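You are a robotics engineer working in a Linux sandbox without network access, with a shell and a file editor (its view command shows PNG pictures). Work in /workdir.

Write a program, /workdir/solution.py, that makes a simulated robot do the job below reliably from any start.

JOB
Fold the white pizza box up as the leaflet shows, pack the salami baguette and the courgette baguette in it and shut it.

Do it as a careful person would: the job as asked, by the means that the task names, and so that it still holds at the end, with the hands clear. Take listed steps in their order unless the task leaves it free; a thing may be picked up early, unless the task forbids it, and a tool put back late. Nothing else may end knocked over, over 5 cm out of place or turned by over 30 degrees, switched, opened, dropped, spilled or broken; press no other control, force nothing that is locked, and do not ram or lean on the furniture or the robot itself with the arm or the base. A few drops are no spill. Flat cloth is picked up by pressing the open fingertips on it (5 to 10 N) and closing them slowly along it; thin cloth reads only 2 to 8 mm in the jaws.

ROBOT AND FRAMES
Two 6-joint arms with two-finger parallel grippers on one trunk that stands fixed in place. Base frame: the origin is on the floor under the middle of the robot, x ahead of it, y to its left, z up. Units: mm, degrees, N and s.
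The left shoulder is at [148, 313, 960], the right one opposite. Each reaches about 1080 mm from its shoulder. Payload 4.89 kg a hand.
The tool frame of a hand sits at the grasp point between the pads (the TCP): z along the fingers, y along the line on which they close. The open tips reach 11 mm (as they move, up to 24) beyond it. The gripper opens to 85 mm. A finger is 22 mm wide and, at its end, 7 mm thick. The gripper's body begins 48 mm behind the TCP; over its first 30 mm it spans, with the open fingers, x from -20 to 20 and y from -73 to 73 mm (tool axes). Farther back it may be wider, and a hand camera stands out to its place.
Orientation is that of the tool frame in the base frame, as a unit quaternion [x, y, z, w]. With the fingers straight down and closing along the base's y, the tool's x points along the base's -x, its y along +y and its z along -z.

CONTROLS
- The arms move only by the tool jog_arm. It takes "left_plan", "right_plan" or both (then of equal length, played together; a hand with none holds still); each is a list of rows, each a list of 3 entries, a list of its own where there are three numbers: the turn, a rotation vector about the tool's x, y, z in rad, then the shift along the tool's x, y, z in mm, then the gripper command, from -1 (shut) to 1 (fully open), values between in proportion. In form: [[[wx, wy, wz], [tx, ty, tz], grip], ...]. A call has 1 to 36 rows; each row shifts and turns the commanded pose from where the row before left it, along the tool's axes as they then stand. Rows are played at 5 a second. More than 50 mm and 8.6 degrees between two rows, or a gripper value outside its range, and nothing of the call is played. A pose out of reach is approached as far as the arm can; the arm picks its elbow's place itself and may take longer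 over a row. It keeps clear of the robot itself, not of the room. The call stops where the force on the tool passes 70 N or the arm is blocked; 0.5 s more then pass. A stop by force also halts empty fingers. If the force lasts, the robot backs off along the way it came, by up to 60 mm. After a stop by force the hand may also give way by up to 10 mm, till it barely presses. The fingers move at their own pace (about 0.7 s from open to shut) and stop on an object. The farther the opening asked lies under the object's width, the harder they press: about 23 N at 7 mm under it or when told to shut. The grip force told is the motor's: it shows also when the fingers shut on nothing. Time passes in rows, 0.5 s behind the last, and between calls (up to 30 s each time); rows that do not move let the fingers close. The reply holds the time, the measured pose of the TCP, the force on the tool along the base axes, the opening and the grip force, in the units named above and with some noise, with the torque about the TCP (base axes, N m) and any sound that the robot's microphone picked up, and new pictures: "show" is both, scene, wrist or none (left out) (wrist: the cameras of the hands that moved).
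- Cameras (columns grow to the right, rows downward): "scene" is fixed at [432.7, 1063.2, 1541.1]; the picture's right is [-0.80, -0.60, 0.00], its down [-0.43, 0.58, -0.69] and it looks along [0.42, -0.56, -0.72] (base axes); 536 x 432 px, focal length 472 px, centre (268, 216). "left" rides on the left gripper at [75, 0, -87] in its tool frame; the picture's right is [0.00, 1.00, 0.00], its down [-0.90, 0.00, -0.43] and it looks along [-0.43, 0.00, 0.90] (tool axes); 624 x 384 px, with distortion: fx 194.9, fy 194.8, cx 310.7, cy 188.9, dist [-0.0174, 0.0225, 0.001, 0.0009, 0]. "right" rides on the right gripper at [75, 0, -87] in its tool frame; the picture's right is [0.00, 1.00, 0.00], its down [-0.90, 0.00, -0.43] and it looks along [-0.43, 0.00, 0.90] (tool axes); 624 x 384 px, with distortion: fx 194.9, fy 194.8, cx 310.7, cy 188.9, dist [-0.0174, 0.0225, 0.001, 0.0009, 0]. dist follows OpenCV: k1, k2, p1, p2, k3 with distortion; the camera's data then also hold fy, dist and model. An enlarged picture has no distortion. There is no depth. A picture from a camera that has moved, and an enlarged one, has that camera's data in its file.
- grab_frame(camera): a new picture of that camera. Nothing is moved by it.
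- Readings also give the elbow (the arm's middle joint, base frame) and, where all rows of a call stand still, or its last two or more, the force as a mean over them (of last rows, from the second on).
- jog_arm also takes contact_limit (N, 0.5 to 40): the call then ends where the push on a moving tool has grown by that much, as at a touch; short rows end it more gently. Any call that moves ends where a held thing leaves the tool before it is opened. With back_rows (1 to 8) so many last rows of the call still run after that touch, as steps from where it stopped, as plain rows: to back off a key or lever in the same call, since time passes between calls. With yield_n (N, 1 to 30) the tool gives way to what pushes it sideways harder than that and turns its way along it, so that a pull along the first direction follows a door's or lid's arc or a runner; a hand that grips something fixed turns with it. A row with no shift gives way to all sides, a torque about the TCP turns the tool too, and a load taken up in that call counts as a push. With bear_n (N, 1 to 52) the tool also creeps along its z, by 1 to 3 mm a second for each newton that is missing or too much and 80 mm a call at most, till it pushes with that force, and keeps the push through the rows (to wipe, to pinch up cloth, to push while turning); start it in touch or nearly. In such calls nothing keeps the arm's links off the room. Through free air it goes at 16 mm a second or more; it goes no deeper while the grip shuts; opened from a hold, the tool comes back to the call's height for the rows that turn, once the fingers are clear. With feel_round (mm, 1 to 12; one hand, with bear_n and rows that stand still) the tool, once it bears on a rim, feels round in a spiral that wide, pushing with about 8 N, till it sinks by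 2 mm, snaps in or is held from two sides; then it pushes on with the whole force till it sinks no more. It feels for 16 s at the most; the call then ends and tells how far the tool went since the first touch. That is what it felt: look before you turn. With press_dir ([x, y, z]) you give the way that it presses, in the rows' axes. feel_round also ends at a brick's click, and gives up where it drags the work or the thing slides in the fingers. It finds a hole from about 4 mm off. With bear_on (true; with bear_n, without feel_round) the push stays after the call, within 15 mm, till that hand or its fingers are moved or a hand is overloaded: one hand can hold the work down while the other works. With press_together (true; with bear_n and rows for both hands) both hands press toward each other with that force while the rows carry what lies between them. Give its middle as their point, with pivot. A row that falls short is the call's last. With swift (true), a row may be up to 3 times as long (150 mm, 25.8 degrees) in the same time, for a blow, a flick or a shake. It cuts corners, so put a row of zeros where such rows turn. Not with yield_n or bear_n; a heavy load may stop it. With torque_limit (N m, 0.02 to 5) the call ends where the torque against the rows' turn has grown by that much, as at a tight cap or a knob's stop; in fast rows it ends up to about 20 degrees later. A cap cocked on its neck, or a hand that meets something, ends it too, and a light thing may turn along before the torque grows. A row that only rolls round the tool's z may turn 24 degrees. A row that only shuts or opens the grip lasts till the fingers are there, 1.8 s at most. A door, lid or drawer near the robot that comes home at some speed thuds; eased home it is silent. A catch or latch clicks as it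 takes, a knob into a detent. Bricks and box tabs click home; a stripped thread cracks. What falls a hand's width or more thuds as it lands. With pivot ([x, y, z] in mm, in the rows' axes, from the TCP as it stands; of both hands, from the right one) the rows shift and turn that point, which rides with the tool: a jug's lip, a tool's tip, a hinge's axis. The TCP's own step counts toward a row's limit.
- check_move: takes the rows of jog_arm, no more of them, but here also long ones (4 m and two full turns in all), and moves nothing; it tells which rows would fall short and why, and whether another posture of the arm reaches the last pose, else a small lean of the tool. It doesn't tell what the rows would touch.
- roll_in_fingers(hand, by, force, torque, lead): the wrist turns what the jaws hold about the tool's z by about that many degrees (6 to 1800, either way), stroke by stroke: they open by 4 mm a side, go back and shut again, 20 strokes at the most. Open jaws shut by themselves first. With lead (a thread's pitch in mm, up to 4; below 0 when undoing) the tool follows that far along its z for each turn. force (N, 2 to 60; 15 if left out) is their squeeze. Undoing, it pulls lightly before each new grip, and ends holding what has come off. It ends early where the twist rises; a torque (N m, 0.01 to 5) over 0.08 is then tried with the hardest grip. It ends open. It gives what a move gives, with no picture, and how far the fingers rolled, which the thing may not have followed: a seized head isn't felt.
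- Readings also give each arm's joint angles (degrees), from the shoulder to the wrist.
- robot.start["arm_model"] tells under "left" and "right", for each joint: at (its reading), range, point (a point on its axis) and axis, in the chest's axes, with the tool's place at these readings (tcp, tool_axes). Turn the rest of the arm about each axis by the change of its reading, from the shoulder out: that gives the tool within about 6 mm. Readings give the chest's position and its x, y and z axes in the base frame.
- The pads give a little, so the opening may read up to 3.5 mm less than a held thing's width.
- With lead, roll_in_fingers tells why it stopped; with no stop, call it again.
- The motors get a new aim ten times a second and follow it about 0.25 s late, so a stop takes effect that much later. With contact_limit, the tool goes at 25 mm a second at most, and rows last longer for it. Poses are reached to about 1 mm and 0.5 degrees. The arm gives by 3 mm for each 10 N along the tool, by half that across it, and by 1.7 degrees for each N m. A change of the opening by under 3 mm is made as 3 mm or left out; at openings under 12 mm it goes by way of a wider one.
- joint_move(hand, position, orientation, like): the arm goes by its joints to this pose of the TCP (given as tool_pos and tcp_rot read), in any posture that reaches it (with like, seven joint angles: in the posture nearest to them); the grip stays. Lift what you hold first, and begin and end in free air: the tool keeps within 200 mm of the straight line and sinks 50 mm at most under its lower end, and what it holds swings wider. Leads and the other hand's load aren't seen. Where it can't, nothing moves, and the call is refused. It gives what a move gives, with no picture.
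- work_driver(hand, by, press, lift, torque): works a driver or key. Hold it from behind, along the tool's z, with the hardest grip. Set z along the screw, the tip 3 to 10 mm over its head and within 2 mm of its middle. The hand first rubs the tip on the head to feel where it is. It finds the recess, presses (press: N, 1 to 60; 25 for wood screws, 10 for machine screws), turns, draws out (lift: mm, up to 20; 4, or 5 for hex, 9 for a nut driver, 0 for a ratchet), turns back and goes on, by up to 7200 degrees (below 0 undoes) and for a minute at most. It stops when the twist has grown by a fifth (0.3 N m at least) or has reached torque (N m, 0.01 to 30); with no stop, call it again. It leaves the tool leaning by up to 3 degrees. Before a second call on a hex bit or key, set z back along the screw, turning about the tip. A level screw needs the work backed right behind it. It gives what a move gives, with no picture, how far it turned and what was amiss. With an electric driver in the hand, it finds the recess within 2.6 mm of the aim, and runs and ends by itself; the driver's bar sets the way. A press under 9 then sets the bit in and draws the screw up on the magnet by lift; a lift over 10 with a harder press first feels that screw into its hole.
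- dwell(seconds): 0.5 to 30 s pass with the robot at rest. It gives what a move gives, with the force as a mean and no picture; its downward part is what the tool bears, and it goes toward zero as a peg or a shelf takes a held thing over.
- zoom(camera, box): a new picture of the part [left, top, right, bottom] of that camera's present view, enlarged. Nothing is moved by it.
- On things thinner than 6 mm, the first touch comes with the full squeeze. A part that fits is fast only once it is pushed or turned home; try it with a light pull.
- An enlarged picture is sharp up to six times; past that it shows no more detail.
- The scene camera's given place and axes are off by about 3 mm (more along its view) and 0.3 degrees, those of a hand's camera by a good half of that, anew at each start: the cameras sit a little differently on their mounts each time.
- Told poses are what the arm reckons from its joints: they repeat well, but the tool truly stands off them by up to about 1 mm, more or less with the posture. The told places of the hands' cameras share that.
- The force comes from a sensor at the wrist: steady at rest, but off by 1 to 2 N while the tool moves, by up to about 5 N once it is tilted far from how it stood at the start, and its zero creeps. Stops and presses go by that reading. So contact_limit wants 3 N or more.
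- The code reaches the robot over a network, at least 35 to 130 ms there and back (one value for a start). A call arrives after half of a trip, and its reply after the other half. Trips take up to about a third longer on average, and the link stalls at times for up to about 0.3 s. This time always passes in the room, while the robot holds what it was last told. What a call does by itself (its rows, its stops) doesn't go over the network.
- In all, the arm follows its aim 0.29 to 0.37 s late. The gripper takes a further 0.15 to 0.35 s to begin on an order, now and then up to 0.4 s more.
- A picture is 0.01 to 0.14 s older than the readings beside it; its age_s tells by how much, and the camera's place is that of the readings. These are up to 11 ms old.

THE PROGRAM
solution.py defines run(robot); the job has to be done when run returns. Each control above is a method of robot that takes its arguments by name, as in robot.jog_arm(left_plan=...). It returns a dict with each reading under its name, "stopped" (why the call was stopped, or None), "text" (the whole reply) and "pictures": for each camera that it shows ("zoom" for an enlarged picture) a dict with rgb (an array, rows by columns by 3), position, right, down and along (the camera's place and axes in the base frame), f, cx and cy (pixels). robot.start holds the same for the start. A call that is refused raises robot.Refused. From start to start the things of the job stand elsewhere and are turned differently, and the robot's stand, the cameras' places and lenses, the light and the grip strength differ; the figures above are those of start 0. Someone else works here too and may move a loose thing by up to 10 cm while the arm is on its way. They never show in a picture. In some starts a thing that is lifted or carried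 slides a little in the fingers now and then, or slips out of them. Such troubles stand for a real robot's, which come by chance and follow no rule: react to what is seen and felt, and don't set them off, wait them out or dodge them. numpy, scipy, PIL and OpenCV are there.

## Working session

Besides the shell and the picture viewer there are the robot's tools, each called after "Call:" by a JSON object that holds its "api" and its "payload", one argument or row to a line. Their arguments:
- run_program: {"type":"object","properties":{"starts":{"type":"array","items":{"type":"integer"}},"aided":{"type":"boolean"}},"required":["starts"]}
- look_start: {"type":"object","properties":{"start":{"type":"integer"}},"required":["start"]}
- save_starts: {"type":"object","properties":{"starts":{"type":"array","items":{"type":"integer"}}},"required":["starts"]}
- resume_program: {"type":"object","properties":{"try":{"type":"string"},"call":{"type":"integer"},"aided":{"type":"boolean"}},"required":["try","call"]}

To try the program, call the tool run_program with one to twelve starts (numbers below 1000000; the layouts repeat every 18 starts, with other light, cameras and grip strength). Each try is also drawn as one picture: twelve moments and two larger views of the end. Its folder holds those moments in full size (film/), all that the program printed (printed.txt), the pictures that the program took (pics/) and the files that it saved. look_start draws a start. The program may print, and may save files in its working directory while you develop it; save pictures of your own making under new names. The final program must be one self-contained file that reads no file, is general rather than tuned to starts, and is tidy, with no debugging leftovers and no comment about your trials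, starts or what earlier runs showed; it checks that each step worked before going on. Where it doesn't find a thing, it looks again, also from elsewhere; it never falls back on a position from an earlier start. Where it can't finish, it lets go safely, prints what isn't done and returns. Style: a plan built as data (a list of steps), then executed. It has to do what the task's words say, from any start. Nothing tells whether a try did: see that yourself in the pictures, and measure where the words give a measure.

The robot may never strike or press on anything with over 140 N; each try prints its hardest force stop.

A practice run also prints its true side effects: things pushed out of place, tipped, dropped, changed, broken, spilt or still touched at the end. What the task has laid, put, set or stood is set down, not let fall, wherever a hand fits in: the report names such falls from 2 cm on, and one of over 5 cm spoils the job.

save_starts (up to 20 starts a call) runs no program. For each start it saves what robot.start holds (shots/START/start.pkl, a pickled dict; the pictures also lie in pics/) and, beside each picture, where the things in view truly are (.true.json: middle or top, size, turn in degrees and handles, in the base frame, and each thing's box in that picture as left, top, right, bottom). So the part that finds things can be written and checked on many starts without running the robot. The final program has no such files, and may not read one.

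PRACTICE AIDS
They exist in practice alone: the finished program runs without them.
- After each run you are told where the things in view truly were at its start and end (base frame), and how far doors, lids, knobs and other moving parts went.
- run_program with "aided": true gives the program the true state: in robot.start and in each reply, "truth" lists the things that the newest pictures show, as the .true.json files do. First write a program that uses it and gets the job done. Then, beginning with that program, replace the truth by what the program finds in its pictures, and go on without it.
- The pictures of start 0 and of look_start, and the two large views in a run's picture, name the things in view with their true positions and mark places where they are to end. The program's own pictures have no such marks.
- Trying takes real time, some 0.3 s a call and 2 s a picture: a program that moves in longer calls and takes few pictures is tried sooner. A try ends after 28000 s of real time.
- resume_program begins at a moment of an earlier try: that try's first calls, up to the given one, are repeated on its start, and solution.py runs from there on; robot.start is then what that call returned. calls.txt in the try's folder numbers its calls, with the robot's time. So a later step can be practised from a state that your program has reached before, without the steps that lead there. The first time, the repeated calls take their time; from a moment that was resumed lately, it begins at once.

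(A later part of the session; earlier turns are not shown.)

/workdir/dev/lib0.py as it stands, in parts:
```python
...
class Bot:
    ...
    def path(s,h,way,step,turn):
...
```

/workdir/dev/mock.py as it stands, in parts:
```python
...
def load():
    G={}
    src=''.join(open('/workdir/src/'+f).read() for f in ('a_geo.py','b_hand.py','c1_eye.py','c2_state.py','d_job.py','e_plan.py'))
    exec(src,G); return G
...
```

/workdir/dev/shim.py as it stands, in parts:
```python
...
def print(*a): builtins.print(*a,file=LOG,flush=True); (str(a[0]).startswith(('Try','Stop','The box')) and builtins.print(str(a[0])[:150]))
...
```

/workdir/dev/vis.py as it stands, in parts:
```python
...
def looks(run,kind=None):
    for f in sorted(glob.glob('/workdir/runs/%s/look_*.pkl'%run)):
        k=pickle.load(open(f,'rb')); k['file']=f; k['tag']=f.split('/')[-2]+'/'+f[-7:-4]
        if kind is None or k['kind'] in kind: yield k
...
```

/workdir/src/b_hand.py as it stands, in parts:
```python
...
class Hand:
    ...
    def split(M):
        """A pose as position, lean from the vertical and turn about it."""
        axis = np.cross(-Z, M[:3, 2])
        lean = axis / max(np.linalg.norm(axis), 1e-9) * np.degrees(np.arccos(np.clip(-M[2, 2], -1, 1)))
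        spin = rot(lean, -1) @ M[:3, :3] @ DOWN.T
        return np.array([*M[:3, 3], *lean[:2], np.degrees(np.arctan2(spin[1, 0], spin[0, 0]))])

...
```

```bash
cd /workdir && cat src/d_job.py src/e_plan.py
```

```text
# ---------------------------------------------------------------- moving and holding the box

# Where the box lies for each part of the work: its distance from the table's edge, its y and its turn.
# What is gripped by its faces has to overhang the table, and what is pressed on has to lie on it.
# The second row is the change that keeps it in reach, for every 50 mm that the table stands beyond x = 600.
STATIONS = {
    "walls": ((65, 525, -30), (-20, 0, 0)),
    "lid": ((85, 460, 18), (-25, -12, 5)),
    "wing": ((118, 460, 0), (-5, 0, 0)),
    "filling": ((110, 455, 14), (-8, -5, 0)),
}
BOARD_REACH = (95, 70)  # how far round a baguette its board may reach, with a margin


def clear_y(job, places):
    """The least y at which the box is clear of the baguettes' board in all these places."""
    rim = np.vstack([apply(job.box.at((x, 0, yaw)).frame(name), EDGES[name].points)
                     for x, _, yaw in places for name in EDGES])
    boards = [np.linalg.inv(food.frame) for food in job.served]
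    for y in max(place[1] for place in places) + np.arange(0, 100, 4):
        if not any(np.all(np.abs(apply(board, rim + y * Y)[:, :2]) < BOARD_REACH, axis=1).any() for board in boards):
            break
    return y


def station(job, name):
    x, y, yaw = np.array([1, np.clip((job.edge - 600) / 50, 0, 1.3)]) @ STATIONS[name]
    return np.array([job.edge + x, clear_y(job, [(job.edge + x, y, yaw)]), yaw])


def lies_at(job, name):
    return np.all(np.abs(job.box.place - station(job, name)) < (12, 30, 5))


def slide(job, hand, goal, lift=0.0, pace=8):
    """Move the box, round the board, with a hand that has hold of it."""
    start = job.box.place
    lane = clear_y(job, np.linspace(start, goal, 7))
    keys = [start, goal]
    if lane > max(start[1], goal[1]):
        keys[1:1] = [np.array([x, lane, yaw]) for x, _, yaw in keys]
    counts = [int(np.abs((b - a) / (pace, pace, 2)).max()) + 1 for a, b in zip(keys, keys[1:])]
    hold = np.linalg.inv(job.box.base) @ hand.aim
    job.box = job.box.at(goal)
    hand.move([(raised(job.box.at(k).base @ hold, lift), None) for k in [start, *ramp(keys, counts)]]
              + [(job.box.base @ hold, None), STILL])


def pin_floor(job):
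    """Press two fingertips of the left hand on the box's floor, which also tells the table's height."""
    hand, width = job.left, 50
    spot = job.box.base @ placed(DOWN, (15, 20, CARD - 0.5), (0, 0, tip(width)))
    hand.reach(raised(spot, 14), width)
    if not hand.move([(raised(spot, -16), None, 1)], touch=4):
        raise Trouble("the left hand felt no box under it")
    height = hand.pose[2, 3] - spot[2, 3]
    job.box = Box(*job.box.place, job.box.z + height, job.box.angles)
    hand.move([(raised(spot, height - 6), None, 2), STILL])


def survey(job):
    job.right.travel(RIGHT_REST)
    job.box = job.search("blank", lambda picture: find_box(picture, job.box, turn=60, place=IN_SPACE))
    job.edge = job.search("table's edge", lambda picture: find_table_edge(picture, job.box.z), LOOKOUTS[1:])
    job.served = [job.find_food(name) for name in (SALAMI, COURGETTE)]


def calibrate(job):
    """Find how the camera sits on the hand. Its error cancels between two views turned opposite ways."""
    pin_floor(job)
    job.left.rise(60)
    box = job.box
    views = [job.view(box.place, box.yaw - 90), job.view(box.middle, box.yaw), job.view(box.place, box.yaw + 90)]
    fits = [find_box(picture, box, place=IN_SPACE) for picture in views]
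    if None in fits or np.abs([fit.place - box.place for fit in fits]).max() > 20:
        raise Trouble("the views of the blank disagree")
    true = np.array([*(fits[0].place + fits[2].place)[:2] / 2, box.z])
    job.mount = views[1].camera @ (true - fits[1].base[:3, 3])


def side_crease(box, name):
    return box.crease(name, -50)


def overhang(job):
    return job.edge - side_crease(job.box, "near").frame[0, 3]


def drag_blank(job):
    """Pull the flat blank under two fingertips until its near side overhangs the table."""
    x, y, yaw = job.box.place + (1.06 * (overhang(job) - 10), 0, 0)
    pin_floor(job)
    slide(job, job.left, np.array([x, clear_y(job, [(x, max(y, 530), yaw)]), yaw]), pace=4)
    job.left.rise(60)


def carry(job, name):
    """Move the box to a station by its near side."""
    job.free_right()
    hand, grasp = job.left, job.box.crease("near").pinch(job.box["near"], 24)
    hand.reach(backed(grasp, 45), 26)
    hand.move([(grasp, None, 8)])
    hand.grip(SHUT)
    hand.expect(1.5, 6, "side")
    slide(job, hand, station(job, name), lift=1)
    hand.let_go(24)


def vise(job):
    """The right hand grips the flat inner wall where it overhangs the table."""
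    if job.hold != "vise":
        job.free_right()
        hand, grasp = job.right, job.box.base @ placed(rot(X, 90) @ DOWN, (-20, -168, CARD / 2), (0, 0, tip(CARD)))
        hand.travel(raised(backed(grasp, 100), 100), backed(grasp, 70), width=40)
        hand.move([(grasp, None, 15)])
        job.hold = "vise"
        hand.grip(SHUT)
        hand.expect(1.5, 6, "inner wall")


def clamp(job):
    """The right hand grips the near side of the tray."""
    if job.hold != "clamp":
        job.free_right()
        hand = job.right
        grasp = placed(dipped(job.box, 45), apply(job.box.base, (-91.5, -47, 32)), (0, 0, tip(CARD)))
        hand.travel(raised(backed(grasp, 60), 80), raised(grasp, 35), width=30)
        hand.move([(grasp, None, 10)])
        job.hold = "clamp"
        hand.grip(SHUT)
        hand.expect(1.5, 8, "side wall")


def dipped(box, dip):
    """The right hand pointing at the front wall, dipping by an angle."""
    return box.base[:3, :3] @ rot(X, 90 - dip) @ rot(Z, 90) @ DOWN


def on_wall_top(box, along, inset, dip):
    """The shut right fingers with their lower edge on top of the front wall, inset from its crease."""
    return placed(dipped(box, dip), apply(box.base, (along, inset - 96.5, WALL_TOP - 1)), (11, 0, tip(SHUT)))


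# ---------------------------------------------------------------- folding

def sweep(hand, pose_at, keys, counts, width=None, **options):
    """Move through the poses that a function gives from key to key."""
    return hand.move([(pose_at(*np.atleast_1d(k)), width) for k in ramp(keys, counts)], **options)


def overbend(hand, pose_at, start, peak, seconds):
    """Bend a gripped panel to a peak, hold it there, and ease it back to where it will rest."""
    rest = SET * peak
    sweep(hand, pose_at, [start, peak], [int(abs(peak - start) / 4) + 1])
    hand.wait(seconds)
    sweep(hand, pose_at, [peak, rest], [int((peak - rest) / 5) + 1])
    return rest


def take(hand, crease, angle, slope, radius):
    """Slide the jaws at a slope over a panel's free edge, and grip the panel at that slope."""
    overlap = crease.length - radius
    spread = overlap * sind(slope - angle) / cosd(slope - angle)
    width = max(spread + 14, 26)
    under = (crease.point(angle, crease.length, -1) - overlap * np.array([cosd(slope), 0, sind(slope)])
             + (width - spread - 6) / 2 * np.array([sind(slope), 0, -cosd(slope)]))
    astride, grasp = crease.jaws(slope, width, under, finger=1), crease.pinch(slope, radius)
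    hand.reach(backed(astride, overlap + 10), width, above=25)
    hand.move([(astride, None, 10), STILL, (backed(grasp, tip(width) - tip(CARD)), None, 5), (grasp, SHUT)])
    hand.grip(SHUT)
    hand.expect(1.5, 6, "card")


def fold_side(job, name):
    hand, angle, radius, crease = job.left, job.box[name], 22, side_crease(job.box, name)
    slope = max(angle, 40 if name == "near" else 54)
    if name == "far" and angle < 35:
        vise(job)
        flat, tilt = job.right.aim, job.box.base @ about(np.array([-91.5, 0, 0]), Y, -10) @ np.linalg.inv(job.box.base)
        job.right.move([(tilt @ flat, None)], turn=2.5)
        take(hand, crease.moved(tilt), angle, max(angle, slope - 10), radius)
        job.right.move([(flat, 30)] + [STILL] * 3)
        job.hold = "open"
        hand.move([(crease.pinch(slope, radius), None, 8)])
    else:
        take(hand, crease, angle, slope, radius)
    rest = overbend(hand, lambda a: crease.pinch(a, radius), slope, 149, 15)
    hand.let_go(24)
    job.box = job.box.bent(**{name: rest})


def fold_ear(job, name):
    vise(job)
    hand, panel = job.left, PANELS[name]
    side, end = np.sign(panel.hinge[0]), panel.out[1]
    hold = placed(axes(-end * Z, -side * X), (side * 119.5, end * 137.2, CARD / 2), (0, 0, tip(CARD)))

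    def pinch(angle):
        return job.box.bent(**{name: angle}).frame(name) @ hold

    start = job.box[name]
    hand.reach(backed(pinch(start), 40), 26)
    hand.move([(pinch(start), None, 12)])
    hand.grip(SHUT)
    hand.expect(1.5, 6, "ear")
    rest = overbend(hand, pinch, start, 152, 10)
    hand.let_go(14, 50)
    job.box = job.box.bent(**{name: rest})


def crease_inner_wall(job):
    """Bend the inner wall's crease first, or the front wall would roll over at the other crease alone."""
    job.free_right()
    crease, angle = job.box.crease("inner", -10), job.box["inner"]
    slope = max(angle, 40)
    take(job.left, crease, angle, slope, 21)
    overbend(job.left, lambda a: crease.pinch(a, 21), slope, 90, 3)
    job.left.let_go(30)
    job.box = job.box.bent(inner=45)


def on_inner_wall(front, top, inner, radius):
    """A point in the middle of the inner wall's card, in the frame of the front wall's crease."""
    angles, lengths = np.cumsum([front, top, inner]), (PANELS["front"].length, PANELS["top"].length, radius)
    return np.array([cosd(angles) @ lengths, 0, CARD / 2 + sind(angles) @ lengths])


def press_tabs_home(hand, touch):
    """Press on the rolled wall, harder and harder. Returns whether its tabs were heard to click."""
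    hand.move([(raised(touch, 15), None, 10), (raised(touch, 6), None, 5)])
    hand.sounds, unloaded = "", hand.wait(1)
    for depth in range(6, 46, 3):
        hand.move([(raised(touch, -depth), None, 2), STILL], give=50)
        if np.linalg.norm(hand.wait(0.5) - unloaded) > (38 if "click" in hand.sounds else 55):
            break
        if hand.pose[2, 3] < touch[2, 3] - 8:
            raise Trouble("the right hand missed the rolled wall")
    hand.wait(5)
    return "click" in hand.sounds


def roll_front_wall(job):
    """The right hand pushes the front wall up, the left one squeezes the inner wall down over the ears,
    and the right one presses the tabs home."""
    left, right = job.left, job.right
    job.free_right()
    pin_floor(job)
    pushed, squeezed = job.box.crease("front", -55), job.box.crease("front", 35)

    def push(front, top, inner, dip, gap=0.0):
        top, inner = max(top, job.box["top"]), max(inner, job.box["inner"])
        angle = front + top + inner
        outward = np.array([sind(angle), 0, -cosd(angle)])
        point = apply(pushed.frame, on_inner_wall(front, top, inner, 22) + (5.5 + gap) * outward)
        return placed(dipped(job.box, dip), point, (7 * np.clip(-4 * cosd(angle - dip), -1, 1), 0, tip(SHUT) - 4))

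    def squeeze(angle):
        top = np.interp(angle, (235, 260, 270), (13, 50, 60))
        point = on_inner_wall(90, top, angle - 90 - top, 33) + CARD / 2 * np.array([sind(angle), 0, -cosd(angle)])
        slope = np.interp(angle, (180, 225), (78, 90))
        width = np.interp(angle, (180, 205), (8, 0)) + (CARD / 2 - point[0]) / sind(slope)
        return squeezed.jaws(slope, width, point, finger=-1), width

    keys = [(0, 0, 48, 0), (25, 6, 60, 0), (55, 8, 68, 0), (93, 10, 76, 15), (94, 13, 82, 26)]
    keys = [k for k in [keys[0], *ramp(keys, (8, 8, 10, 4))] if k[0] > min(job.box["front"], 90) - 10]
    start = push(*keys[0], gap=8)
    right.travel(raised(backed(start, 80), 80), backed(start, 40), width=SHUT)
    job.hold = "thumb"
    right.move([(start, None, 15)])
    job.loose = branch("front")
    right.move([(push(*k), None) for k in keys[1:]])
    left.rise(100)
    astride = squeezed.jaws(78, 48, (-34, 0, 59), finger=-1)
    left.travel(raised(astride, 40), width=48)
    left.move([(astride, None, 10), (raised(astride, -5), None, 3), STILL])
    right.move([(backed(raised(right.aim, 20), 20), None, 5)])
    left.move([squeeze(a) for a in np.linspace(186, 270, 25)[1:]])
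    left.settle()
    left.expect(7, 18, "rolled wall")
    job.box = job.box.bent(front=90, top=90, inner=90)
    lacking = job.edge + 25 - apply(job.box.base, (-50, -93, 0))[0]
    slide(job, left, job.box.place + (*job.box.base[:2, 0] * lacking / job.box.base[0, 0], 0))
    job.clicked = press_tabs_home(right, on_wall_top(job.box, -50, 7.5, 26))
    job.free_right()
    left.let_go(30)


def catch(hand, crease_at, radius, slope, heights, swing=0):
    """Push the lid down with one fingertip on a panel of it, then shut the other finger under that panel."""
    low = crease_at(heights[1])
    width = (low.length + 8 - radius) / sind(slope)
    pinned = low.jaws(slope, width, low.point(0, radius, 1), -1, swing)

    def pin(angle):
        return pose(p=apply(crease_at(angle).frame, low.point(0, radius, 1))
                    - apply(low.frame, low.point(0, radius, 1))) @ pinned

    hand.reach(raised(pin(heights[0]), 10), width, above=25)
    sweep(hand, pin, [heights[0] + 1, heights[1]], [8])
    hand.move([(low.jaws(slope, 2 * width / 3, low.point(slope / 3, radius, 1), -1, swing), SHUT),
               (low.jaws(slope, CARD, low.point(slope, radius, 1), -1, swing), SHUT)])
    hand.grip(SHUT)
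    hand.expect(1.5, 6, "card")


def raise_lid(job):
    """Stand the back wall and the lid up by the near wing, which works their creases in."""
    job.loose = ["back", "flap", "near wing", "far wing"]
    clamp(job)
    hand, box, slope, radius, swing = job.left, job.box, 40, 17, 25

    def wing(back, lid=0):
        return box.bent(back=back, lid=lid).crease("near wing", -5)

    def pinch(back, lid):
        return wing(back, lid).pinch(slope, radius, swing)

    catch(hand, wing, radius, slope, (box["back"] + 10, 0.7), swing)
    sweep(hand, pinch, [(0.7, 0), (20, 10), (88, 10)], (6, 18))
    hand.wait(2)
    sweep(hand, pinch, [(88, 10), (40, 0)], [10])
    hand.let_go(30)
    job.box = box.bent(back=32)


def fold_lid_panel(job, name, along, radius, slope, low, high, peak):
    """Fold a wing or the flap, with the lid pushed down to low degrees for the grip and at high for the bend."""
    clamp(job)
    hand, box = job.left, job.box

    def crease_at(back):
        return box.bent(back=back, lid=0).crease(name, along)

    def pinch(angle):
        return crease_at(np.interp(angle, (slope, 95), (low, high))).pinch(angle, radius)

    if box[name] < 35:
        catch(hand, crease_at, radius, slope, (box["back"] + box["lid"] + 5, low))
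        start = slope
    else:
        start = max(box[name], slope)
        crease = box.crease(name, along)
        take(hand, crease, box[name], start, radius)
        hand.move([(pinch(start), None, 8)], turn=3)
    rest = overbend(hand, pinch, start, peak, 6)
    hand.move([(crease_at(max(high, 20)).pinch(rest, radius), None, 10)], turn=3)
    hand.let_go(20)
    job.box = box.bent(**{name: rest})


def press_wing(job, name):
    """With the lid on the table, press a standing wing over by its edge, farther than a grip can bend it."""
    clamp(job)
    hand, box, side = job.left, job.box, PANELS[name].out[0]
    start, peak, lifted = box[name], 163, box["back"] + box["lid"] + 4

    def on_edge(back, angle, depth):
        crease = box.bent(back=back, lid=0).crease(name)
        point = crease.point(angle, crease.length) + (0, 0, CARD / 2 * abs(cosd(angle)) - depth)
        lean = rot(Y, side * np.interp(angle, (60, 115), (18, 0)))
        return placed(box.base[:3, :3] @ lean @ DOWN, apply(crease.frame, point), (3 * side, 0, tip(SHUT)))

    hand.reach(on_edge(lifted, start, -20), SHUT)
    sweep(hand, on_edge, [(lifted, start, -20), (lifted, start, 0), (0, start, 0), (0, start, 3.5)], (2, 8, 2))
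    sweep(hand, on_edge, [(0, start, 3.5), (0, 100, 3.5), (0, peak, 2)], (8, 16))
    hand.wait(10)
    sweep(hand, on_edge, [(0, peak, 1), (0, 108, 0), (lifted, 105, -5)], (9, 6))
    hand.rise(30)
    job.box = box.bent(**{name: SET * peak})


# ---------------------------------------------------------------- packing and shutting

def pick(job, name):
    """Take a baguette by its sides, closing only until it is felt. Returns the turn of the hand against the box."""
    hand, wide = job.left, 72
    food = job.find_food(name)
    for _ in range(3):
        turn = wrap(food.yaw - job.box.yaw, 180)
        above = placed(rot(Z, job.box.yaw + turn) @ DOWN, apply(food.frame, (0, 0, FOOD[2] + 20)), (0, 0, tip(wide)))
        hand.reach(above, wide, above=60)
        aimed, food = food, job.glance_at_food(name)
        if np.hypot(food.x - aimed.x, food.y - aimed.y) < 5 and abs(wrap(food.yaw - aimed.yaw, 180)) < 8:
            break
    else:
        raise Trouble("it does not lie still")
    if not hand.move([(raised(above, -12), None, 3), (raised(above, -FOOD[2] - 40), None, 1)], touch=3.5):
        raise Trouble("the left hand felt nothing under it")
    if hand.pose[2, 3] - tip(wide) > job.box.z + FOOD[2] - 3:
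        raise Trouble("a finger came down on top of something")
    hand.move([(raised(hand.aim, tip(FOOD[1]) - tip(wide) + 4), None, 3)])
    for width in FOOD[1] - np.arange(0.7, 3.6, 0.4):
        hand.grip(width + 4)
        hand.grip(width)
        if hand.squeeze() > 1.3:
            break
    job.carrying = True
    return turn


def pack(job, name):
    def check_hold():
        x, y, z = hand.pose[:3, 3]
        food = find_baguettes(job.snap(FOOD_WINDOW), z - tip(FOOD[1]) - 4).get(name)
        if food is None or np.hypot(food.x - x, food.y - y) > 20:
            raise Trouble("it is not in the fingers")

    job.free_right()
    hand, box = job.left, job.box
    side = -next(iter(job.packed.values()), -1)
    turn = pick(job, name)
    goal = box.base @ placed(rot(Z, np.copysign(90, turn)) @ DOWN, (40 * side, 0, CARD + 3), (0, 0, tip(FOOD[1])))
    height = box.z + WALL_TOP + 18 + tip(FOOD[1])
    hand.rise(height - hand.aim[2, 3])
    check_hold()
    hand.travel(raised(goal, height - goal[2, 3]), pace=20)
    job.food[name] = Food(*goal[:2, 3], box.yaw + 90, box.z + CARD)
    check_hold()
    if hand.move([(raised(goal, 12), None, 3)], touch=4):
        raise Trouble("it does not go in")
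    hand.move([(goal, None, 3), STILL])
    hand.grip(FOOD[1] + 8)
    job.carrying = False
    hand.rise(80)


def thumb(job):
    """The right hand presses on the near corner of the front wall, clear of the lid's way."""
    job.free_right()
    hand, touch = job.right, on_wall_top(job.box, -86, 5.5, 32)
    hand.travel(raised(backed(touch, 60), 80), raised(touch, 15), width=SHUT)
    job.hold = "thumb"
    hand.move([(raised(touch, 5), None, 5), (touch, None, 2)])
    hand.bear_down(18)
    if np.linalg.norm((hand.pose - touch)[:3, 3]) > 7:
        raise Trouble("the right hand missed the front wall")


def shut_lid(job):
    """The left hand brings the lid over and steers its flap in behind the front wall; the right holds the tray.
    The back wall has to stand before the wings come down, so a lid that has sprung up again is pushed low down."""
    hand, box = job.left, job.box
    across, span, flap = 20, 58, max(box["flap"], 66) - 6

    def hook(back, lid, reach, tilt, width):
        """One finger behind the lid, reaching that far past its end. It gets under it off the table's edge."""
        x = np.interp(back + lid, (10, 60), (-60, across))
        frame, R = box.bent(back=back, lid=lid).frame("lid"), box.base[:3, :3] @ rot(X, -tilt) @ DOWN
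        if back + lid < 90 and reach < span:
            return placed(R, apply(frame, (x, 329.5, 0)), (0, width / 2, tip(width) - reach)), width
        return placed(R, apply(frame, (x, 329.5 - reach, 0)), (0, width / 2, tip(width))), width

    def fork(lid, flap):
        """One fingertip on the lid and the other on the flap."""
        shape = box.bent(back=88, lid=lid, flap=flap)
        upper, lower = apply(shape.frame("lid"), (across, 328 - span, 0)), apply(shape.frame("flap"), (across, 350, 0))
        width = np.linalg.norm(upper - lower)
        way = (upper - lower) / width
        return placed(axes(way, np.cross(way, box.base[:3, 0])), (upper + lower) / 2, (0, 0, tip(width))), width

    def tilt_of(M):
        return np.degrees(np.arcsin(-box.base[:3, 1] @ M[:3, 2]))

    def follow(way):
        if hand.move(way + [STILL], touch=14):
            raise Trouble("the lid jams")

    if box["lid"] < 20:
        keys = [(a - min(a / 7, 10), min(a / 7, 10), 16, np.clip(90 - a, 0, 45), 70)
                for a in np.linspace(box["back"] + box["lid"] - 2, 98, 28)]
        keys += ramp([keys[-1], (88, 22, 30, 35, 85), (88, 35, span, 42, 85), (88, 60, span, 25, 85)], (8, 8, 8))
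        tuck = [(62, flap), (64, 78), (72, 118), (83, 118)]
    else:
        keys = [(box["back"] - 10, box["lid"], 135, 55, SHUT)]
        keys += ramp([keys[0], (84, 58, 135, 35, SHUT), (88, 66, span, 25, SHUT), (88, 69, span, 20, 85)], (12, 12, 8))
        tuck = [(70, flap), (71, 85), (75, 118), (83, 118)]
    behind, width = hook(*keys[0])
    gripping, guiding = fork(*tuck[0]), fork(*tuck[-1])
    keys += ramp([keys[-1], (88, tuck[0][0], span, tilt_of(gripping[0]), 85)], [4])
    hand.travel(box.base @ pose(DOWN, (0, 280, 290)), width=width)
    thumb(job)
    hand.reach(backed(behind, 40), width, above=50)
    job.box, job.loose = box.bent(back=49, lid=45), ["back", "lid", "flap"]
    hand.move([(behind, None, 10)] + [hook(*k) for k in keys] + [gripping, STILL, STILL], turn=4)
    follow([fork(*k) for k in ramp(tuck, (5, 14, 10))])
    keys = [(83, span, tilt_of(guiding[0]), guiding[1]), (83, span, 5, 85), (92, span, 3, 85)]
    hand.move([hook(88, *k) for k in ramp(keys[:2], [6])] + [STILL] * 2)
    job.free_right()
    follow([hook(88, *k) for k in ramp(keys[1:], [6])])
    hand.move([(raised(hand.aim, -5), None, 2), STILL, STILL, (raised(hand.aim, 10), None, 3)])
    hand.rise(60)
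    job.box = box.bent(back=88, lid=93, flap=87)


def press_lid(job):
    hand, width = job.left, 50
    spot = job.box.base @ placed(rot(Z, -90) @ DOWN, (0, -50, WALL_TOP), (0, 0, tip(width)))
    hand.reach(raised(spot, 45), width)
    hand.move([(raised(spot, -10), None, 2), STILL], touch=15)
    hand.rise(60)
    job.box = job.box.bent(back=88, lid=93)

# ---------------------------------------------------------------- the plan

Step = namedtuple("Step", "what done station do args")


def rests(name, low, high):
    return lambda job: low <= job.box[name] <= high


def all_found(job):
    return bool(job.served)


def calibrated(job):
    return job.mount.any()


def side_overhangs(job):
    return -4 < overhang(job) < 30


def wall_locked(job):
    return job.clicked and job.box["front"] > 80


def packed(name):
    return lambda job: name in job.packed


def lid_past(angle):
    return lambda job: job.covered and job.box["back"] + job.box["lid"] > angle


PLAN = [
    Step("find the blank, the table's edge and the baguettes", all_found, None, survey, ()),
    Step("measure the table's height and the camera's place", calibrated, None, calibrate, ()),
    Step("bring the blank to the table's edge", side_overhangs, None, drag_blank, ()),
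    Step("fold the near side up", rests("near", 85, 95), None, fold_side, ("near",)),
    Step("fold the far side up", rests("far", 85, 95), "walls", fold_side, ("far",)),
    *[Step(f"fold the {ear} in", rests(ear, 88 if "front" in ear else 83, 102), "walls", fold_ear, (ear,))
      for ear in ("far front ear", "far back ear", "near back ear", "near front ear")],
    Step("crease the inner wall", rests("inner", 35, 100), "walls", crease_inner_wall, ()),
    Step("fold the front wall up and roll it over into its slots", wall_locked, "walls", roll_front_wall, ()),
    Step("raise the back wall and the lid", rests("back", 15, 60), "lid", raise_lid, ()),
    Step("fold the near wing", rests("near wing", 55, 110), "lid", fold_lid_panel, ("near wing", 0, 15, 45, 15, 25, 127)),
    Step("fold the far wing", rests("far wing", 55, 110), "lid", fold_lid_panel, ("far wing", 15, 13, 55, 12, 25, 127)),
    Step("fold the flap", rests("flap", 58, 80), "lid", fold_lid_panel, ("flap", 0, 20, 50, 10, 4, 118)),
    Step("press the far wing square", rests("far wing", 91, 110), "lid", press_wing, ("far wing",)),
    Step("press the near wing square", rests("near wing", 91, 110), "wing", press_wing, ("near wing",)),
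    Step("pack the salami baguette", packed(SALAMI), "filling", pack, (SALAMI,)),
    Step("pack the courgette baguette", packed(COURGETTE), "filling", pack, (COURGETTE,)),
    Step("shut the lid and tuck its flap in", lid_past(170), "filling", shut_lid, ()),
    Step("press the lid home", lid_past(178), None, press_lid, ()),
]
TRIES = 6


def carry_out(job, step):
    """Do a step at its station until its test is passed, looking again after every move."""
    for _ in range(TRIES):
        if step.done(job):
            return
        try:
            if step.station and not lies_at(job, step.station):
                carry(job, step.station)
            else:
                step.do(job, *step.args)
        except Trouble as trouble:
            print(f"Trying to {step.what}: {trouble}.")
            job.let_go()
        job.look()
    if not step.done(job):
        raise Trouble(f"could not {step.what}")


def run(robot):
    job, pending = Job(robot), list(PLAN)
    try:
        while pending:
            carry_out(job, pending[0])
            pending.pop(0)
        print("The box is folded, packed and shut.")
    except (Trouble, robot.Refused) as trouble:
        print(f"Stopped: {trouble}. Not done: {'; '.join(step.what for step in pending)}.")
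    job.let_go()
```

```bash
cd /workdir && cat dev/vis.py dev/shim.py dev/build.sh dev/brief.sh; cat /tmp/t1.py; cat dev/eval_box.py; ls; ls tries 2>/dev/null | tail -30
```

```text
import pickle,glob,numpy as np,cv2,sys,time
from PIL import Image
def load(*files):
    G={}; exec(''.join(open('/workdir/src/'+f).read() for f in files),G); return G
def looks(run,kind=None):
    for f in sorted(glob.glob('/workdir/runs/%s/look_*.pkl'%run)):
        k=pickle.load(open(f,'rb')); k['file']=f; k['tag']=f.split('/')[-2]+'/'+f[-7:-4]
        if kind is None or k['kind'] in kind: yield k
def sheet(ims,cols,out,w=None):
    if w: ims=[cv2.resize(i,(w,int(w*i.shape[0]/i.shape[1])),interpolation=cv2.INTER_AREA) for i in ims]
    h=max(i.shape[0] for i in ims); W=max(i.shape[1] for i in ims)
    ims=[np.pad(i,((0,h-i.shape[0]),(0,W-i.shape[1]),(0,0))) for i in ims]; ims+=[0*ims[0]]*(-len(ims)%cols)
    Image.fromarray(np.vstack([np.hstack(ims[i:i+cols]) for i in range(0,len(ims),cols)])).save(out)
def lab(im,t):
    im=np.ascontiguousarray(im).copy(); cv2.putText(im,t,(4,16),0,.55,(255,0,0),2); return im
def proj(pic,P):
    d=np.asarray(P)-pic['position']; z=d@pic['along']
    return np.stack([pic['cx']+pic['f']*(d@pic['right'])/z,pic['cy']+pic['f']*(d@pic['down'])/z],-1)
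def overlay(G,pic,box,s=3,color=(255,0,0),im=None,zs=(1.5,)):
    im=cv2.resize(pic['rgb'],None,fx=s,fy=s,interpolation=cv2.INTER_CUBIC) if im is None else im
    for n,e in G['EDGES'].items():
        for z in zs:
            for u,v in proj(pic,G['apply'](box.frame(n),e.points[::2]+(0,0,z))):
                cv2.circle(im,(int((u+.5)*s),int((v+.5)*s)),1,color,-1)
    return im
def drawfit(G,pic,p,box,s=3):
    im=cv2.resize(pic['rgb'],None,fx=s,fy=s,interpolation=cv2.INTER_CUBIC)
    m=G['marks'](p,box,G['PANELS']); h=G['hidden'](p,box,m.points); e=G['evidence'](p,m)/(m.weight[:,0]+1e-9)
    for (u,v),hh,ee,w,kd in zip(m.pixels,h,e,m.weight[:,0],m.kind[:,0]):
        if w>.2 and not hh: cv2.circle(im,(int((u+.5)*s),int((v+.5)*s)),2,(255,0,0) if ee<.05 else (255,255,0) if ee<.35 else [(0,255,0),(0,255,255),(0,0,255)][int(kd)],-1)
    return im
def one(tag):
    r,n=tag.split('/'); k=pickle.load(open('/workdir/runs/%s/look_%s.pkl'%(r,n),'rb')); k['tag']=tag; return k

# ================= dev shim: logging only (truth is logged, never used)
import pickle, builtins, sys
TN={'left side':'near','right side':'far','left front ear':'near front ear','left back ear':'near back ear','right front ear':'far front ear','right back ear':'far back ear','front wall':'front','wall top':'top','inner wall':'inner','back wall':'back','lid':'lid','lid flap':'flap','left lid wing':'near wing','right lid wing':'far wing'}
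FIX={}; TRUTH={}; LOG=open('log.txt','w'); FRESH=set(); CLOCK=[0]; LAST=[None]
def note(r):
    CLOCK[0]=r.get('clock',CLOCK[0])
    for t in r.get('truth',[]) or []:
        n=t['name'].replace('white pizza box ',''); TRUTH[n]=t; FRESH.add(n)
    return r
def print(*a): builtins.print(*a,file=LOG,flush=True); (str(a[0]).startswith(('Try','Stop','The box')) and builtins.print(str(a[0])[:150]))
class Spy:
    def __init__(s,r): s._r=r; s.start=note(r.start); s.Refused=r.Refused; s.n=0
    def __getattr__(s,k):
        f=getattr(s._r,k)
        def g(**kw):
            r=note(f(**kw)); s.n+=1
            if k=='zoom': LAST[0]=r['pictures']['zoom']
            if r.get('stopped') and 'held thing' not in r['stopped']: print('   [%d] STOP'%s.n,r['stopped'][:70])
            if k=='dwell' and sys._getframe(2).f_code.co_name in ('roll_front_wall','press_tabs_home'): print('   [%d] press'%s.n,r['left_grip_width'],r['left_mean force'],r['right_mean force'],r['right_tool_pos'])
            if k in ('dwell','jog_arm') and (k=='dwell' or 'left_plan' in kw) and sys._getframe(2).f_code.co_name in ('shut_lid','follow','thumb'): print('   [%d] shut'%s.n,r.get('left_ft_force'),r.get('left_grip_width'),r.get('right_ft_force'),r.get('right_tool_pos'),(r.get('stopped') or '')[:18])
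            if 'bear_n' in kw: print('   [%d] bear'%s.n,r['right_ft_force'],np.round(r['right_tool_pos']-sys._getframe(1).f_locals['self'].aim[:3,3],1),r['text'][:0])
            if 'held thing' in (r.get('stopped') or ''): print('   [%d] left-the-tool'%s.n,sys._getframe(2).f_code.co_name,sys._getframe(3).f_code.co_name,r['stopped'][11:30],r.get('right_ft_force'))
            for q in r:
                if 'reach' in q or q=='heard': print('   [%d]'%s.n,q,r[q])
            return r
        return g
def true_box(z=740):
    t=TRUTH['white pizza box']; ds=[]
    for n,sg in (('left side',(0,1)),('right side',(0,-1)),('front wall',(-1,0)),('back wall',(1,0))):
        if n in FRESH:
            a=TRUTH[n]['axis']; ds.append(wrap(np.degrees(np.arctan2(a[1],a[0])-np.arctan2(sg[1],sg[0]))-t['yaw']))
    return Box(*t['centre'][:2],t['yaw']+(np.clip(np.mean(ds),-.5,.5) if ds else 0),z,{v:float(TRUTH[k]['now']) if k in TRUTH else FIX.get(v,0.) for k,v in TN.items()})
def short(n): return ''.join(w[0] for w in n.split()) if ' ' in n else n
def tup(b): return (b.x,b.y,b.yaw,b.z,b.angles)
_snap,_look=Job.snap,Job.look
def t_snap(job,window):
    FRESH.clear(); p=_snap(job,window)
    d=dict(kind={156:'box',84:'wide',130:'food'}.get(window[0],'other'),pic=dict(LAST[0]),truth=dict(TRUTH),fresh=set(FRESH),box=tup(true_box()) if 'white pizza box' in TRUTH else None,prior=tup(job.box),loose=job.loose,mount=job.mount,edge=job.edge,hold=job.hold,clicked=job.clicked,served=[tuple(f) for f in job.served],food={n:tuple(f) for n,f in job.food.items()},packed=dict(job.packed),clock=CLOCK[0])
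    pickle.dump(d,open('look_%03d.pkl'%job.robot.n,'wb')); return p
def t_look(job):
    _look(job); b=job.box; t=true_box() if 'white pizza box' in TRUTH else None
    print('[%d] t=%.0f (%.1f %.1f %.1f) L%.2f'%(job.robot.n,CLOCK[0],b.x,b.y,b.yaw,LIKE[0]),'err %.1f %.1f %.1f'%tuple(b.place-t.place) if t else '',
          ' '.join('%s=%.0f'%(short(n),b[n])+('/%.0f'%t[n] if t and abs(t[n]-b[n])>2.5 else '') for n in dict.fromkeys(list(job.loose)+['top']) if abs(b[n])>4 or t and abs(t[n])>4),*[n[0] for n in job.packed])
Job.snap,Job.look=t_snap,t_look
_expect=Hand.expect
def t_expect(h,lo,hi,what): print('   [%d] holds'%h.robot.n,h.side,what,h.width); _expect(h,lo,hi,what)
Hand.expect=t_expect
_fb=find_baguettes
def find_baguettes(p,z):
    f=_fb(p,z)
    if z>770: print('   held',{n[:3]:np.round(v,1).tolist() for n,v in f.items()},np.round(sys._getframe(1).f_locals['hand'].pose[:3,3],1))
    return f
_sq=Hand.squeeze
def t_sq(h): v=_sq(h); print('   [%d] squeeze %.1f -> %.1f %.2f'%(h.robot.n,h.opening,h.width,v)); return v
Hand.squeeze=t_sq
_fbx=find_box; LIKE=[0]
def find_box(p,*a,**k):
    b=_fbx(p,*a,**k); LIKE[0]=likeness(p,b) if b else 0
    if b is None: print('   box not found')
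    return b
_run=run
def run(robot): _run(Spy(robot))
#!/bin/bash
cd /workdir; cat src/a_geo.py src/b_hand.py $(ls src/c1_eye.py 2>/dev/null) src/c2_state.py src/d_job.py src/e_plan.py "$@" > solution.py; python3 -m py_compile solution.py && python3 -m pyflakes solution.py 2>/dev/null; true
#!/bin/bash
# brief.sh RUN : short view of each try's log
for d in /workdir/runs/$1_start*; do echo "== ${d##*/} minL $(grep -o ' L0\.[0-9]*' $d/log.txt | sort | head -1) roll $(grep 'rolled wall' $d/log.txt | grep holds | awk '{print $NF}' | tr '\n' ' ') sq $(grep squeeze $d/log.txt | awk '{printf "%s:%s ",$3,$6}')"; grep -E "left-the-tool|Trying|Stopped|not found|reach|blocked|thud" $d/log.txt | cut -c1-130; tail -2 $d/log.txt | head -1 | cut -c1-100; done
import sys; sys.path.insert(0,'dev')
from vis import *
G=load('a_geo.py','c1_eye.py'); globals().update({k:v for k,v in G.items() if not k.startswith('__')})
ims=[];ts=[]
A={'near':87,'far':87,'near front ear':-12,'near back ear':-12,'far front ear':-12,'far back ear':-12}
for tag,ang in (('066_start3617/068',{'near':87,'near front ear':-12,'near back ear':-12}),('066_start3617/107',A),('066_start3611/225',{})):
    k=one(tag); p=Picture(k['pic'],k['mount']); b=Box(*k['prior']).bent(**ang)
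    t=refine(p,scan_place(p,b,PANELS),ON_TABLE)
    print(tag,np.round(t.place,1),round(likeness(p,t),2), np.percentile(p.warmth[p.light>np.percentile(p.light,90)-.5],(5,50,95)))
    ims.append(drawfit(G,k['pic'],p,t,2)); ts.append(cv2.applyColorMap(np.clip((p.tint+.1)/.6*255,0,255).astype(np.uint8),cv2.COLORMAP_TURBO)[...,::-1])
sheet(ims+ts,3,'/tmp/m.png',600)
import sys; sys.path.insert(0,'/workdir/dev')
from vis import *
G=load('a_geo.py','c1_eye.py'); globals().update(G); np.set_printoptions(precision=1,suppress=True,linewidth=200)
MO=pickle.load(open('/workdir/dev/mounts.pkl','rb'))
TN={'left side':'near','right side':'far','left front ear':'near front ear','left back ear':'near back ear','right front ear':'far front ear','right back ear':'far back ear','front wall':'front','wall top':'top','inner wall':'inner','back wall':'back','lid':'lid','lid flap':'flap','left lid wing':'near wing','right lid wing':'far wing'}
def loose_for(pr):
    l=branch('near')+branch('far')+['inner']
    if pr['front']>45: l=['back','flap','near wing','far wing'] if pr.yaw>-20 else ['front','top','inner']
    if pr['lid']>20: l=['back','lid']
    return l
mode=sys.argv[1]; E={}; LK=[]; t=time.time(); n=0
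for r in sorted(glob.glob('/workdir/runs/'+sys.argv[2])):
    st=int(r.split('start')[1]); L=list(looks(r.split('/')[-1],('box',)))
    for i,k in enumerate(L):
        tb=Box(*k['box']); pr=Box(*k['prior']); lo=loose_for(pr if mode!='prev' else tb)
        if mode=='next':
            if i+1==len(L): continue
            pr=Box(*tb.place,tb.z,L[i+1]['prior'][4]); lo=loose_for(pr)
        if mode=='prev':
            if i==0: continue
            pr=Box(*tb.place,tb.z,L[i-1]['prior'][4])
        p=Picture(k['pic'],MO[st])
        if mode=='moved': pr=pr.nudged(60,-50,15)
        if tb['lid']>20 and mode=='pred': pr=pr.bent(back=88,lid=93); lo=['back','lid']
        b=find_box(p,pr,lo)
        if b is None: print(k['tag'],'NOT FOUND'); continue
        n+=1; e=dict(zip(('x','y','yaw'),b.place-tb.place)); e.update({v:b[v]-tb[v] for q,v in TN.items() if q in k['fresh'] and v in lo})
        lk=likeness(p,b); LK.append(lk)
        for a,v in e.items(): E.setdefault(a+('' if a in 'x y yaw' else ' up' if tb[a]>35 else ' flat'),[]).append(v)
        bad={a:'%.0f>%.0f'%(tb.angles.get(a,0),tb.angles.get(a,0)+v) for a,v in e.items() if abs(v)>{'x':3,'y':3,'yaw':1.2,'back':4}.get(a,4 if tb.angles.get(a,0)>35 else 12)}
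        if bad or lk<.4: print(k['tag'],'%.2f'%lk,bad)
for a,v in sorted(E.items()): print('%-20s n=%3d med %.1f  p5..95 %.1f %.1f'%(a,len(v),np.median(v),*np.percentile(v,[5,95])))
print('like',np.round(np.percentile(LK,[0,5,50,100]),2).tolist(),'%.2f s'%((time.time()-t)/n))
__pycache__
dev
pics
runs
shots
solution.py
src
start0
```

```bash
cd /workdir && ls shots | wc -l && ls shots | head -100 | tr '\n' ' '; ls runs | tr '\n' ' '; du -sh runs; cat > /tmp/t2.py <<'E'
import pickle,glob,numpy as np,cv2
rows=[]
for f in sorted(glob.glob('/workdir/shots/*/start.pkl'),key=lambda f:int(f.split('/')[-2])):
    s=pickle.load(open(f,'rb')); im=s['pictures']['left']['rgb']
    tone=np.log(cv2.GaussianBlur(im.astype(np.float32),(0,0),.7)+8); light=tone.mean(2); w=tone[...,0]-tone[...,2]
    br=np.percentile(light,90); m=light>br-.5; clip=(im.max(2)>=250)
    rows.append((int(f.split('/')[-2]),np.exp(br)-8,clip.mean()*100,*np.percentile(w[m],(2,50,95))))
rows=np.array(rows); np.set_printoptions(precision=2,suppress=True,linewidth=200)
print(np.percentile(rows,[0,5,25,50,75,95,100],axis=0))
print(rows[np.argsort(-rows[:,2])[:8]])
E
python3 /tmp/t2.py
```

```text
18
0 1 10 11 12 13 14 15 16 17 2 3 4 5 6 7 8 9 002_start13 003_start13 004_start14 005_start13 006_start10 007_start10 008_start14 009_start10 010_start10 011_start15 012_start15 013_start15 014_start15 015_start15 016_start15 017_start15 018_start15 019_start15 020_start15 021_start15 022_start15 023_start15 024_start13 024_start2 024_start24 024_start3 025_start15 026_start15 027_start15 028_start15 029_start15 030_start15 031_start15 032_start15 033_start15 034_start15 035_start15 036_start15 037_start15 038_start15 039_start15 040_start0 041_start0 042_start0 043_start0 044_start0 045_start17 045_start7 045_start8 046_start11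 046_start13 046_start16 046_start17 046_start2 046_start3 047_start11 047_start13 047_start3 048_start1803 048_start1805 048_start1813 049_start1803 049_start1805 049_start1813 050_start1803 051_start1803 052_start1803 053_start1803 054_start3600 054_start3601 054_start3604 054_start3606 054_start3609 054_start3610 055_start3604 056_start3601 057_start3604 058_start3610 059_start3610 060_start3610 061_start3601 062_start3601 063_start3601 064_start3604 065_start3604 066_start3608 066_start3611 066_start3612 066_start3614 066_start3615 066_start3617 1.2G	runs
[[  0.   197.54   0.    -0.04   0.04   0.36]
 [  0.85 200.54   1.63  -0.04   0.09   0.37]
 [  4.25 218.49   9.23  -0.02   0.15   0.44]
 [  8.5  231.21  15.34  -0.     0.18   0.46]
 [ 12.75 240.35  18.47  -0.     0.3    0.52]
 [ 16.15 250.46  20.64   0.     0.38   0.56]
 [ 17.   252.97  21.74   0.01   0.4    0.67]]
[[ 16.   247.81  21.74  -0.     0.1    0.52]
 [ 15.   220.03  20.45  -0.     0.36   0.49]
 [  5.   252.97  19.78  -0.     0.18   0.41]
 [  2.   230.16  19.4   -0.     0.31   0.45]
 [ 12.   244.52  18.53  -0.     0.12   0.46]
 [  4.   241.1   18.3   -0.     0.15   0.44]
 [  1.   250.01  17.68  -0.     0.04   0.37]
 [ 10.   237.65  16.85  -0.     0.18   0.47]]
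```

```bash
cd /workdir && cat > /tmp/t3.py <<'E'
import sys; sys.path.insert(0,'dev')
from vis import *
np.set_printoptions(precision=2,suppress=True,linewidth=200)
for r in sorted(glob.glob('runs/04[5-9]_*')+glob.glob('runs/054_*')+glob.glob('runs/066_*')):
    rows=[]
    for k in list(looks(r[5:],('box',)))[::3]:
        im=k['pic']['rgb']; b=cv2.GaussianBlur(im.astype(np.float32),(0,0),.7)
        tone=np.log(b+8); light=tone.mean(2); w=tone[...,0]-tone[...,2]
        br=np.percentile(light,90); m=light>br-.5; clip=b.max(2)>=245
        t=np.percentile(w[m],(5,95)); u=np.percentile(w[m&~clip],(5,95))
        rows.append((np.exp(br)-8,clip.mean()*100,*t,min(t[0],t[1]-.28),*u,min(u[0],u[1]-.28)))
    if len(rows)<2: continue
    rows=np.array(rows); print(r[5:],len(rows),im.shape[:2],'bright %.0f-%.0f clip %.0f-%.0f'%(rows[:,0].min(),rows[:,0].max(),rows[:,1].min(),rows[:,1].max()),'old ref',rows[:,4].min().round(2),rows[:,4].max().round(2),'p5',rows[:,5].min().round(2),rows[:,5].max().round(2),'p95',rows[:,6].min().round(2),rows[:,6].max().round(2))
E
python3 /tmp/t3.py
```

```text
045_start17 2 (382, 624) bright 206-215 clip 0-0 old ref 0.1 0.1 p5 0.1 0.1 p95 0.38 0.38
045_start7 8 (382, 624) bright 165-209 clip 0-0 old ref 0.21 0.21 p5 0.21 0.21 p95 0.51 0.78
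045_start8 8 (382, 624) bright 165-221 clip 0-0 old ref 0.09 0.1 p5 0.09 0.1 p95 0.39 0.41
046_start11 9 (382, 624) bright 159-194 clip 0-0 old ref 0.08 0.08 p5 0.08 0.08 p95 0.36 0.41
046_start13 9 (382, 624) bright 151-192 clip 0-0 old ref 0.13 0.14 p5 0.13 0.14 p95 0.43 0.67
046_start16 9 (382, 624) bright 199-229 clip 0-8 old ref 0.1 0.13 p5 0.12 0.13 p95 0.42 0.44
046_start17 8 (382, 624) bright 142-206 clip 0-0 old ref 0.1 0.11 p5 0.1 0.11 p95 0.38 0.64
046_start2 9 (382, 624) bright 157-209 clip 0-3 old ref 0.12 0.14 p5 0.12 0.14 p95 0.42 0.73
046_start3 8 (382, 624) bright 140-176 clip 0-0 old ref 0.14 0.15 p5 0.14 0.15 p95 0.44 0.47
047_start11 9 (382, 624) bright 136-194 clip 0-0 old ref 0.07 0.09 p5 0.08 0.09 p95 0.35 0.68
047_start13 7 (382, 624) bright 163-198 clip 0-0 old ref 0.13 0.13 p5 0.13 0.13 p95 0.43 0.45
047_start3 8 (382, 624) bright 133-176 clip 0-0 old ref 0.14 0.15 p5 0.14 0.15 p95 0.44 0.47
049_start1803 11 (382, 624) bright 152-198 clip 0-0 old ref 0.16 0.16 p5 0.16 0.16 p95 0.46 0.48
049_start1805 9 (382, 624) bright 131-168 clip 0-0 old ref 0.13 0.13 p5 0.13 0.13 p95 0.42 0.69
049_start1813 9 (382, 624) bright 146-214 clip 0-0 old ref 0.17 0.17 p5 0.17 0.17 p95 0.46 0.72
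054_start3600 10 (382, 624) bright 177-233 clip 0-4 old ref 0.05 0.08 p5 0.05 0.08 p95 0.33 0.59
054_start3601 10 (382, 624) bright 119-170 clip 0-0 old ref 0.1 0.11 p5 0.1 0.11 p95 0.4 0.7
054_start3604 7 (382, 624) bright 187-246 clip 0-26 old ref 0.05 0.12 p5 0.1 0.13 p95 0.39 0.45
054_start3606 10 (382, 624) bright 146-189 clip 0-0 old ref 0.2 0.21 p5 0.2 0.21 p95 0.5 0.79
054_start3609 9 (382, 624) bright 183-238 clip 0-15 old ref 0.09 0.09 p5 0.09 0.09 p95 0.37 0.39
054_start3610 11 (382, 624) bright 173-222 clip 0-0 old ref 0.04 0.06 p5 0.04 0.06 p95 0.33 0.36
066_start3608 9 (382, 624) bright 191-239 clip 0-15 old ref 0.07 0.1 p5 0.09 0.1 p95 0.38 0.4
066_start3611 9 (382, 624) bright 152-188 clip 0-0 old ref 0.09 0.09 p5 0.09 0.09 p95 0.38 0.41
066_start3612 9 (382, 624) bright 176-217 clip 0-1 old ref 0.15 0.15 p5 0.15 0.15 p95 0.45 0.47
066_start3614 10 (382, 624) bright 139-208 clip 0-0 old ref 0.15 0.2 p5 0.15 0.2 p95 0.48 0.79
066_start3615 10 (382, 624) bright 186-230 clip 0-11 old ref 0.14 0.15 p5 0.14 0.15 p95 0.43 0.45
066_start3617 7 (382, 624) bright 227-244 clip 36-61 old ref 0.08 0.2 p5 0.29 0.31 p95 0.59 0.6
```

Call:
{"api": "save_starts", "payload": {
  "starts": [9000,9001,9002,9003,9004,9005,9006,9007,9008,9009,9010,9011,9012,9013,9014,9015,9016,9017,9018,9019]
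}}

```text
shots/9000: start.pkl, pics/000_scene.true.json, pics/000_right.true.json, pics/000_left.true.json
shots/9001: start.pkl, pics/000_scene.true.json, pics/000_right.true.json, pics/000_left.true.json
shots/9002: start.pkl, pics/000_scene.true.json, pics/000_right.true.json, pics/000_left.true.json
shots/9003: start.pkl, pics/000_scene.true.json, pics/000_right.true.json, pics/000_left.true.json
shots/9004: start.pkl, pics/000_scene.true.json, pics/000_right.true.json, pics/000_left.true.json
shots/9005: start.pkl, pics/000_scene.true.json, pics/000_right.true.json, pics/000_left.true.json
shots/9006: start.pkl, pics/000_scene.true.json, pics/000_right.true.json, pics/000_left.true.json
shots/9007: start.pkl, pics/000_scene.true.json, pics/000_right.true.json, pics/000_left.true.json
shots/9008: start.pkl, pics/000_scene.true.json, pics/000_right.true.json, pics/000_left.true.json
shots/9009: start.pkl, pics/000_scene.true.json, pics/000_right.true.json, pics/000_left.true.json
shots/9010: start.pkl, pics/000_scene.true.json, pics/000_right.true.json, pics/000_left.true.json
shots/9011: start.pkl, pics/000_scene.true.json, pics/000_right.true.json, pics/000_left.true.json
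shots/9012: start.pkl, pics/000_scene.true.json, pics/000_right.true.json, pics/000_left.true.json
shots/9013: start.pkl, pics/000_scene.true.json, pics/000_right.true.json, pics/000_left.true.json
shots/9014: start.pkl, pics/000_scene.true.json, pics/000_right.true.json, pics/000_left.true.json
shots/9015: start.pkl, pics/000_scene.true.json, pics/000_right.true.json, pics/000_left.true.json
shots/9016: start.pkl, pics/000_scene.true.json, pics/000_right.true.json, pics/000_left.true.json
shots/9017: start.pkl, pics/000_scene.true.json, pics/000_right.true.json, pics/000_left.true.json
shots/9018: start.pkl, pics/000_scene.true.json, pics/000_right.true.json, pics/000_left.true.json
shots/9019: start.pkl, pics/000_scene.true.json, pics/000_right.true.json, pics/000_left.true.json
```

Call:
{"api": "save_starts", "payload": {
  "starts": [9020,9021,9022,9023,9024,9025,9026,9027,9028,9029,9030,9031,9032,9033,9034,9035,9036,9037,9038,9039]
}}

```text
shots/9020: start.pkl, pics/000_scene.true.json, pics/000_right.true.json, pics/000_left.true.json
shots/9021: start.pkl, pics/000_scene.true.json, pics/000_right.true.json, pics/000_left.true.json
shots/9022: start.pkl, pics/000_scene.true.json, pics/000_right.true.json, pics/000_left.true.json
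shots/9023: start.pkl, pics/000_scene.true.json, pics/000_right.true.json, pics/000_left.true.json
shots/9024: start.pkl, pics/000_scene.true.json, pics/000_right.true.json, pics/000_left.true.json
shots/9025: start.pkl, pics/000_scene.true.json, pics/000_right.true.json, pics/000_left.true.json
shots/9026: start.pkl, pics/000_scene.true.json, pics/000_right.true.json, pics/000_left.true.json
shots/9027: start.pkl, pics/000_scene.true.json, pics/000_right.true.json, pics/000_left.true.json
shots/9028: start.pkl, pics/000_scene.true.json, pics/000_right.true.json, pics/000_left.true.json
shots/9029: start.pkl, pics/000_scene.true.json, pics/000_right.true.json, pics/000_left.true.json
shots/9030: start.pkl, pics/000_scene.true.json, pics/000_right.true.json, pics/000_left.true.json
shots/9031: start.pkl, pics/000_scene.true.json, pics/000_right.true.json, pics/000_left.true.json
shots/9032: start.pkl, pics/000_scene.true.json, pics/000_right.true.json, pics/000_left.true.json
shots/9033: start.pkl, pics/000_scene.true.json, pics/000_right.true.json, pics/000_left.true.json
shots/9034: start.pkl, pics/000_scene.true.json, pics/000_right.true.json, pics/000_left.true.json
shots/9035: start.pkl, pics/000_scene.true.json, pics/000_right.true.json, pics/000_left.true.json
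shots/9036: start.pkl, pics/000_scene.true.json, pics/000_right.true.json, pics/000_left.true.json
shots/9037: start.pkl, pics/000_scene.true.json, pics/000_right.true.json, pics/000_left.true.json
shots/9038: start.pkl, pics/000_scene.true.json, pics/000_right.true.json, pics/000_left.true.json
shots/9039: start.pkl, pics/000_scene.true.json, pics/000_right.true.json, pics/000_left.true.json
```

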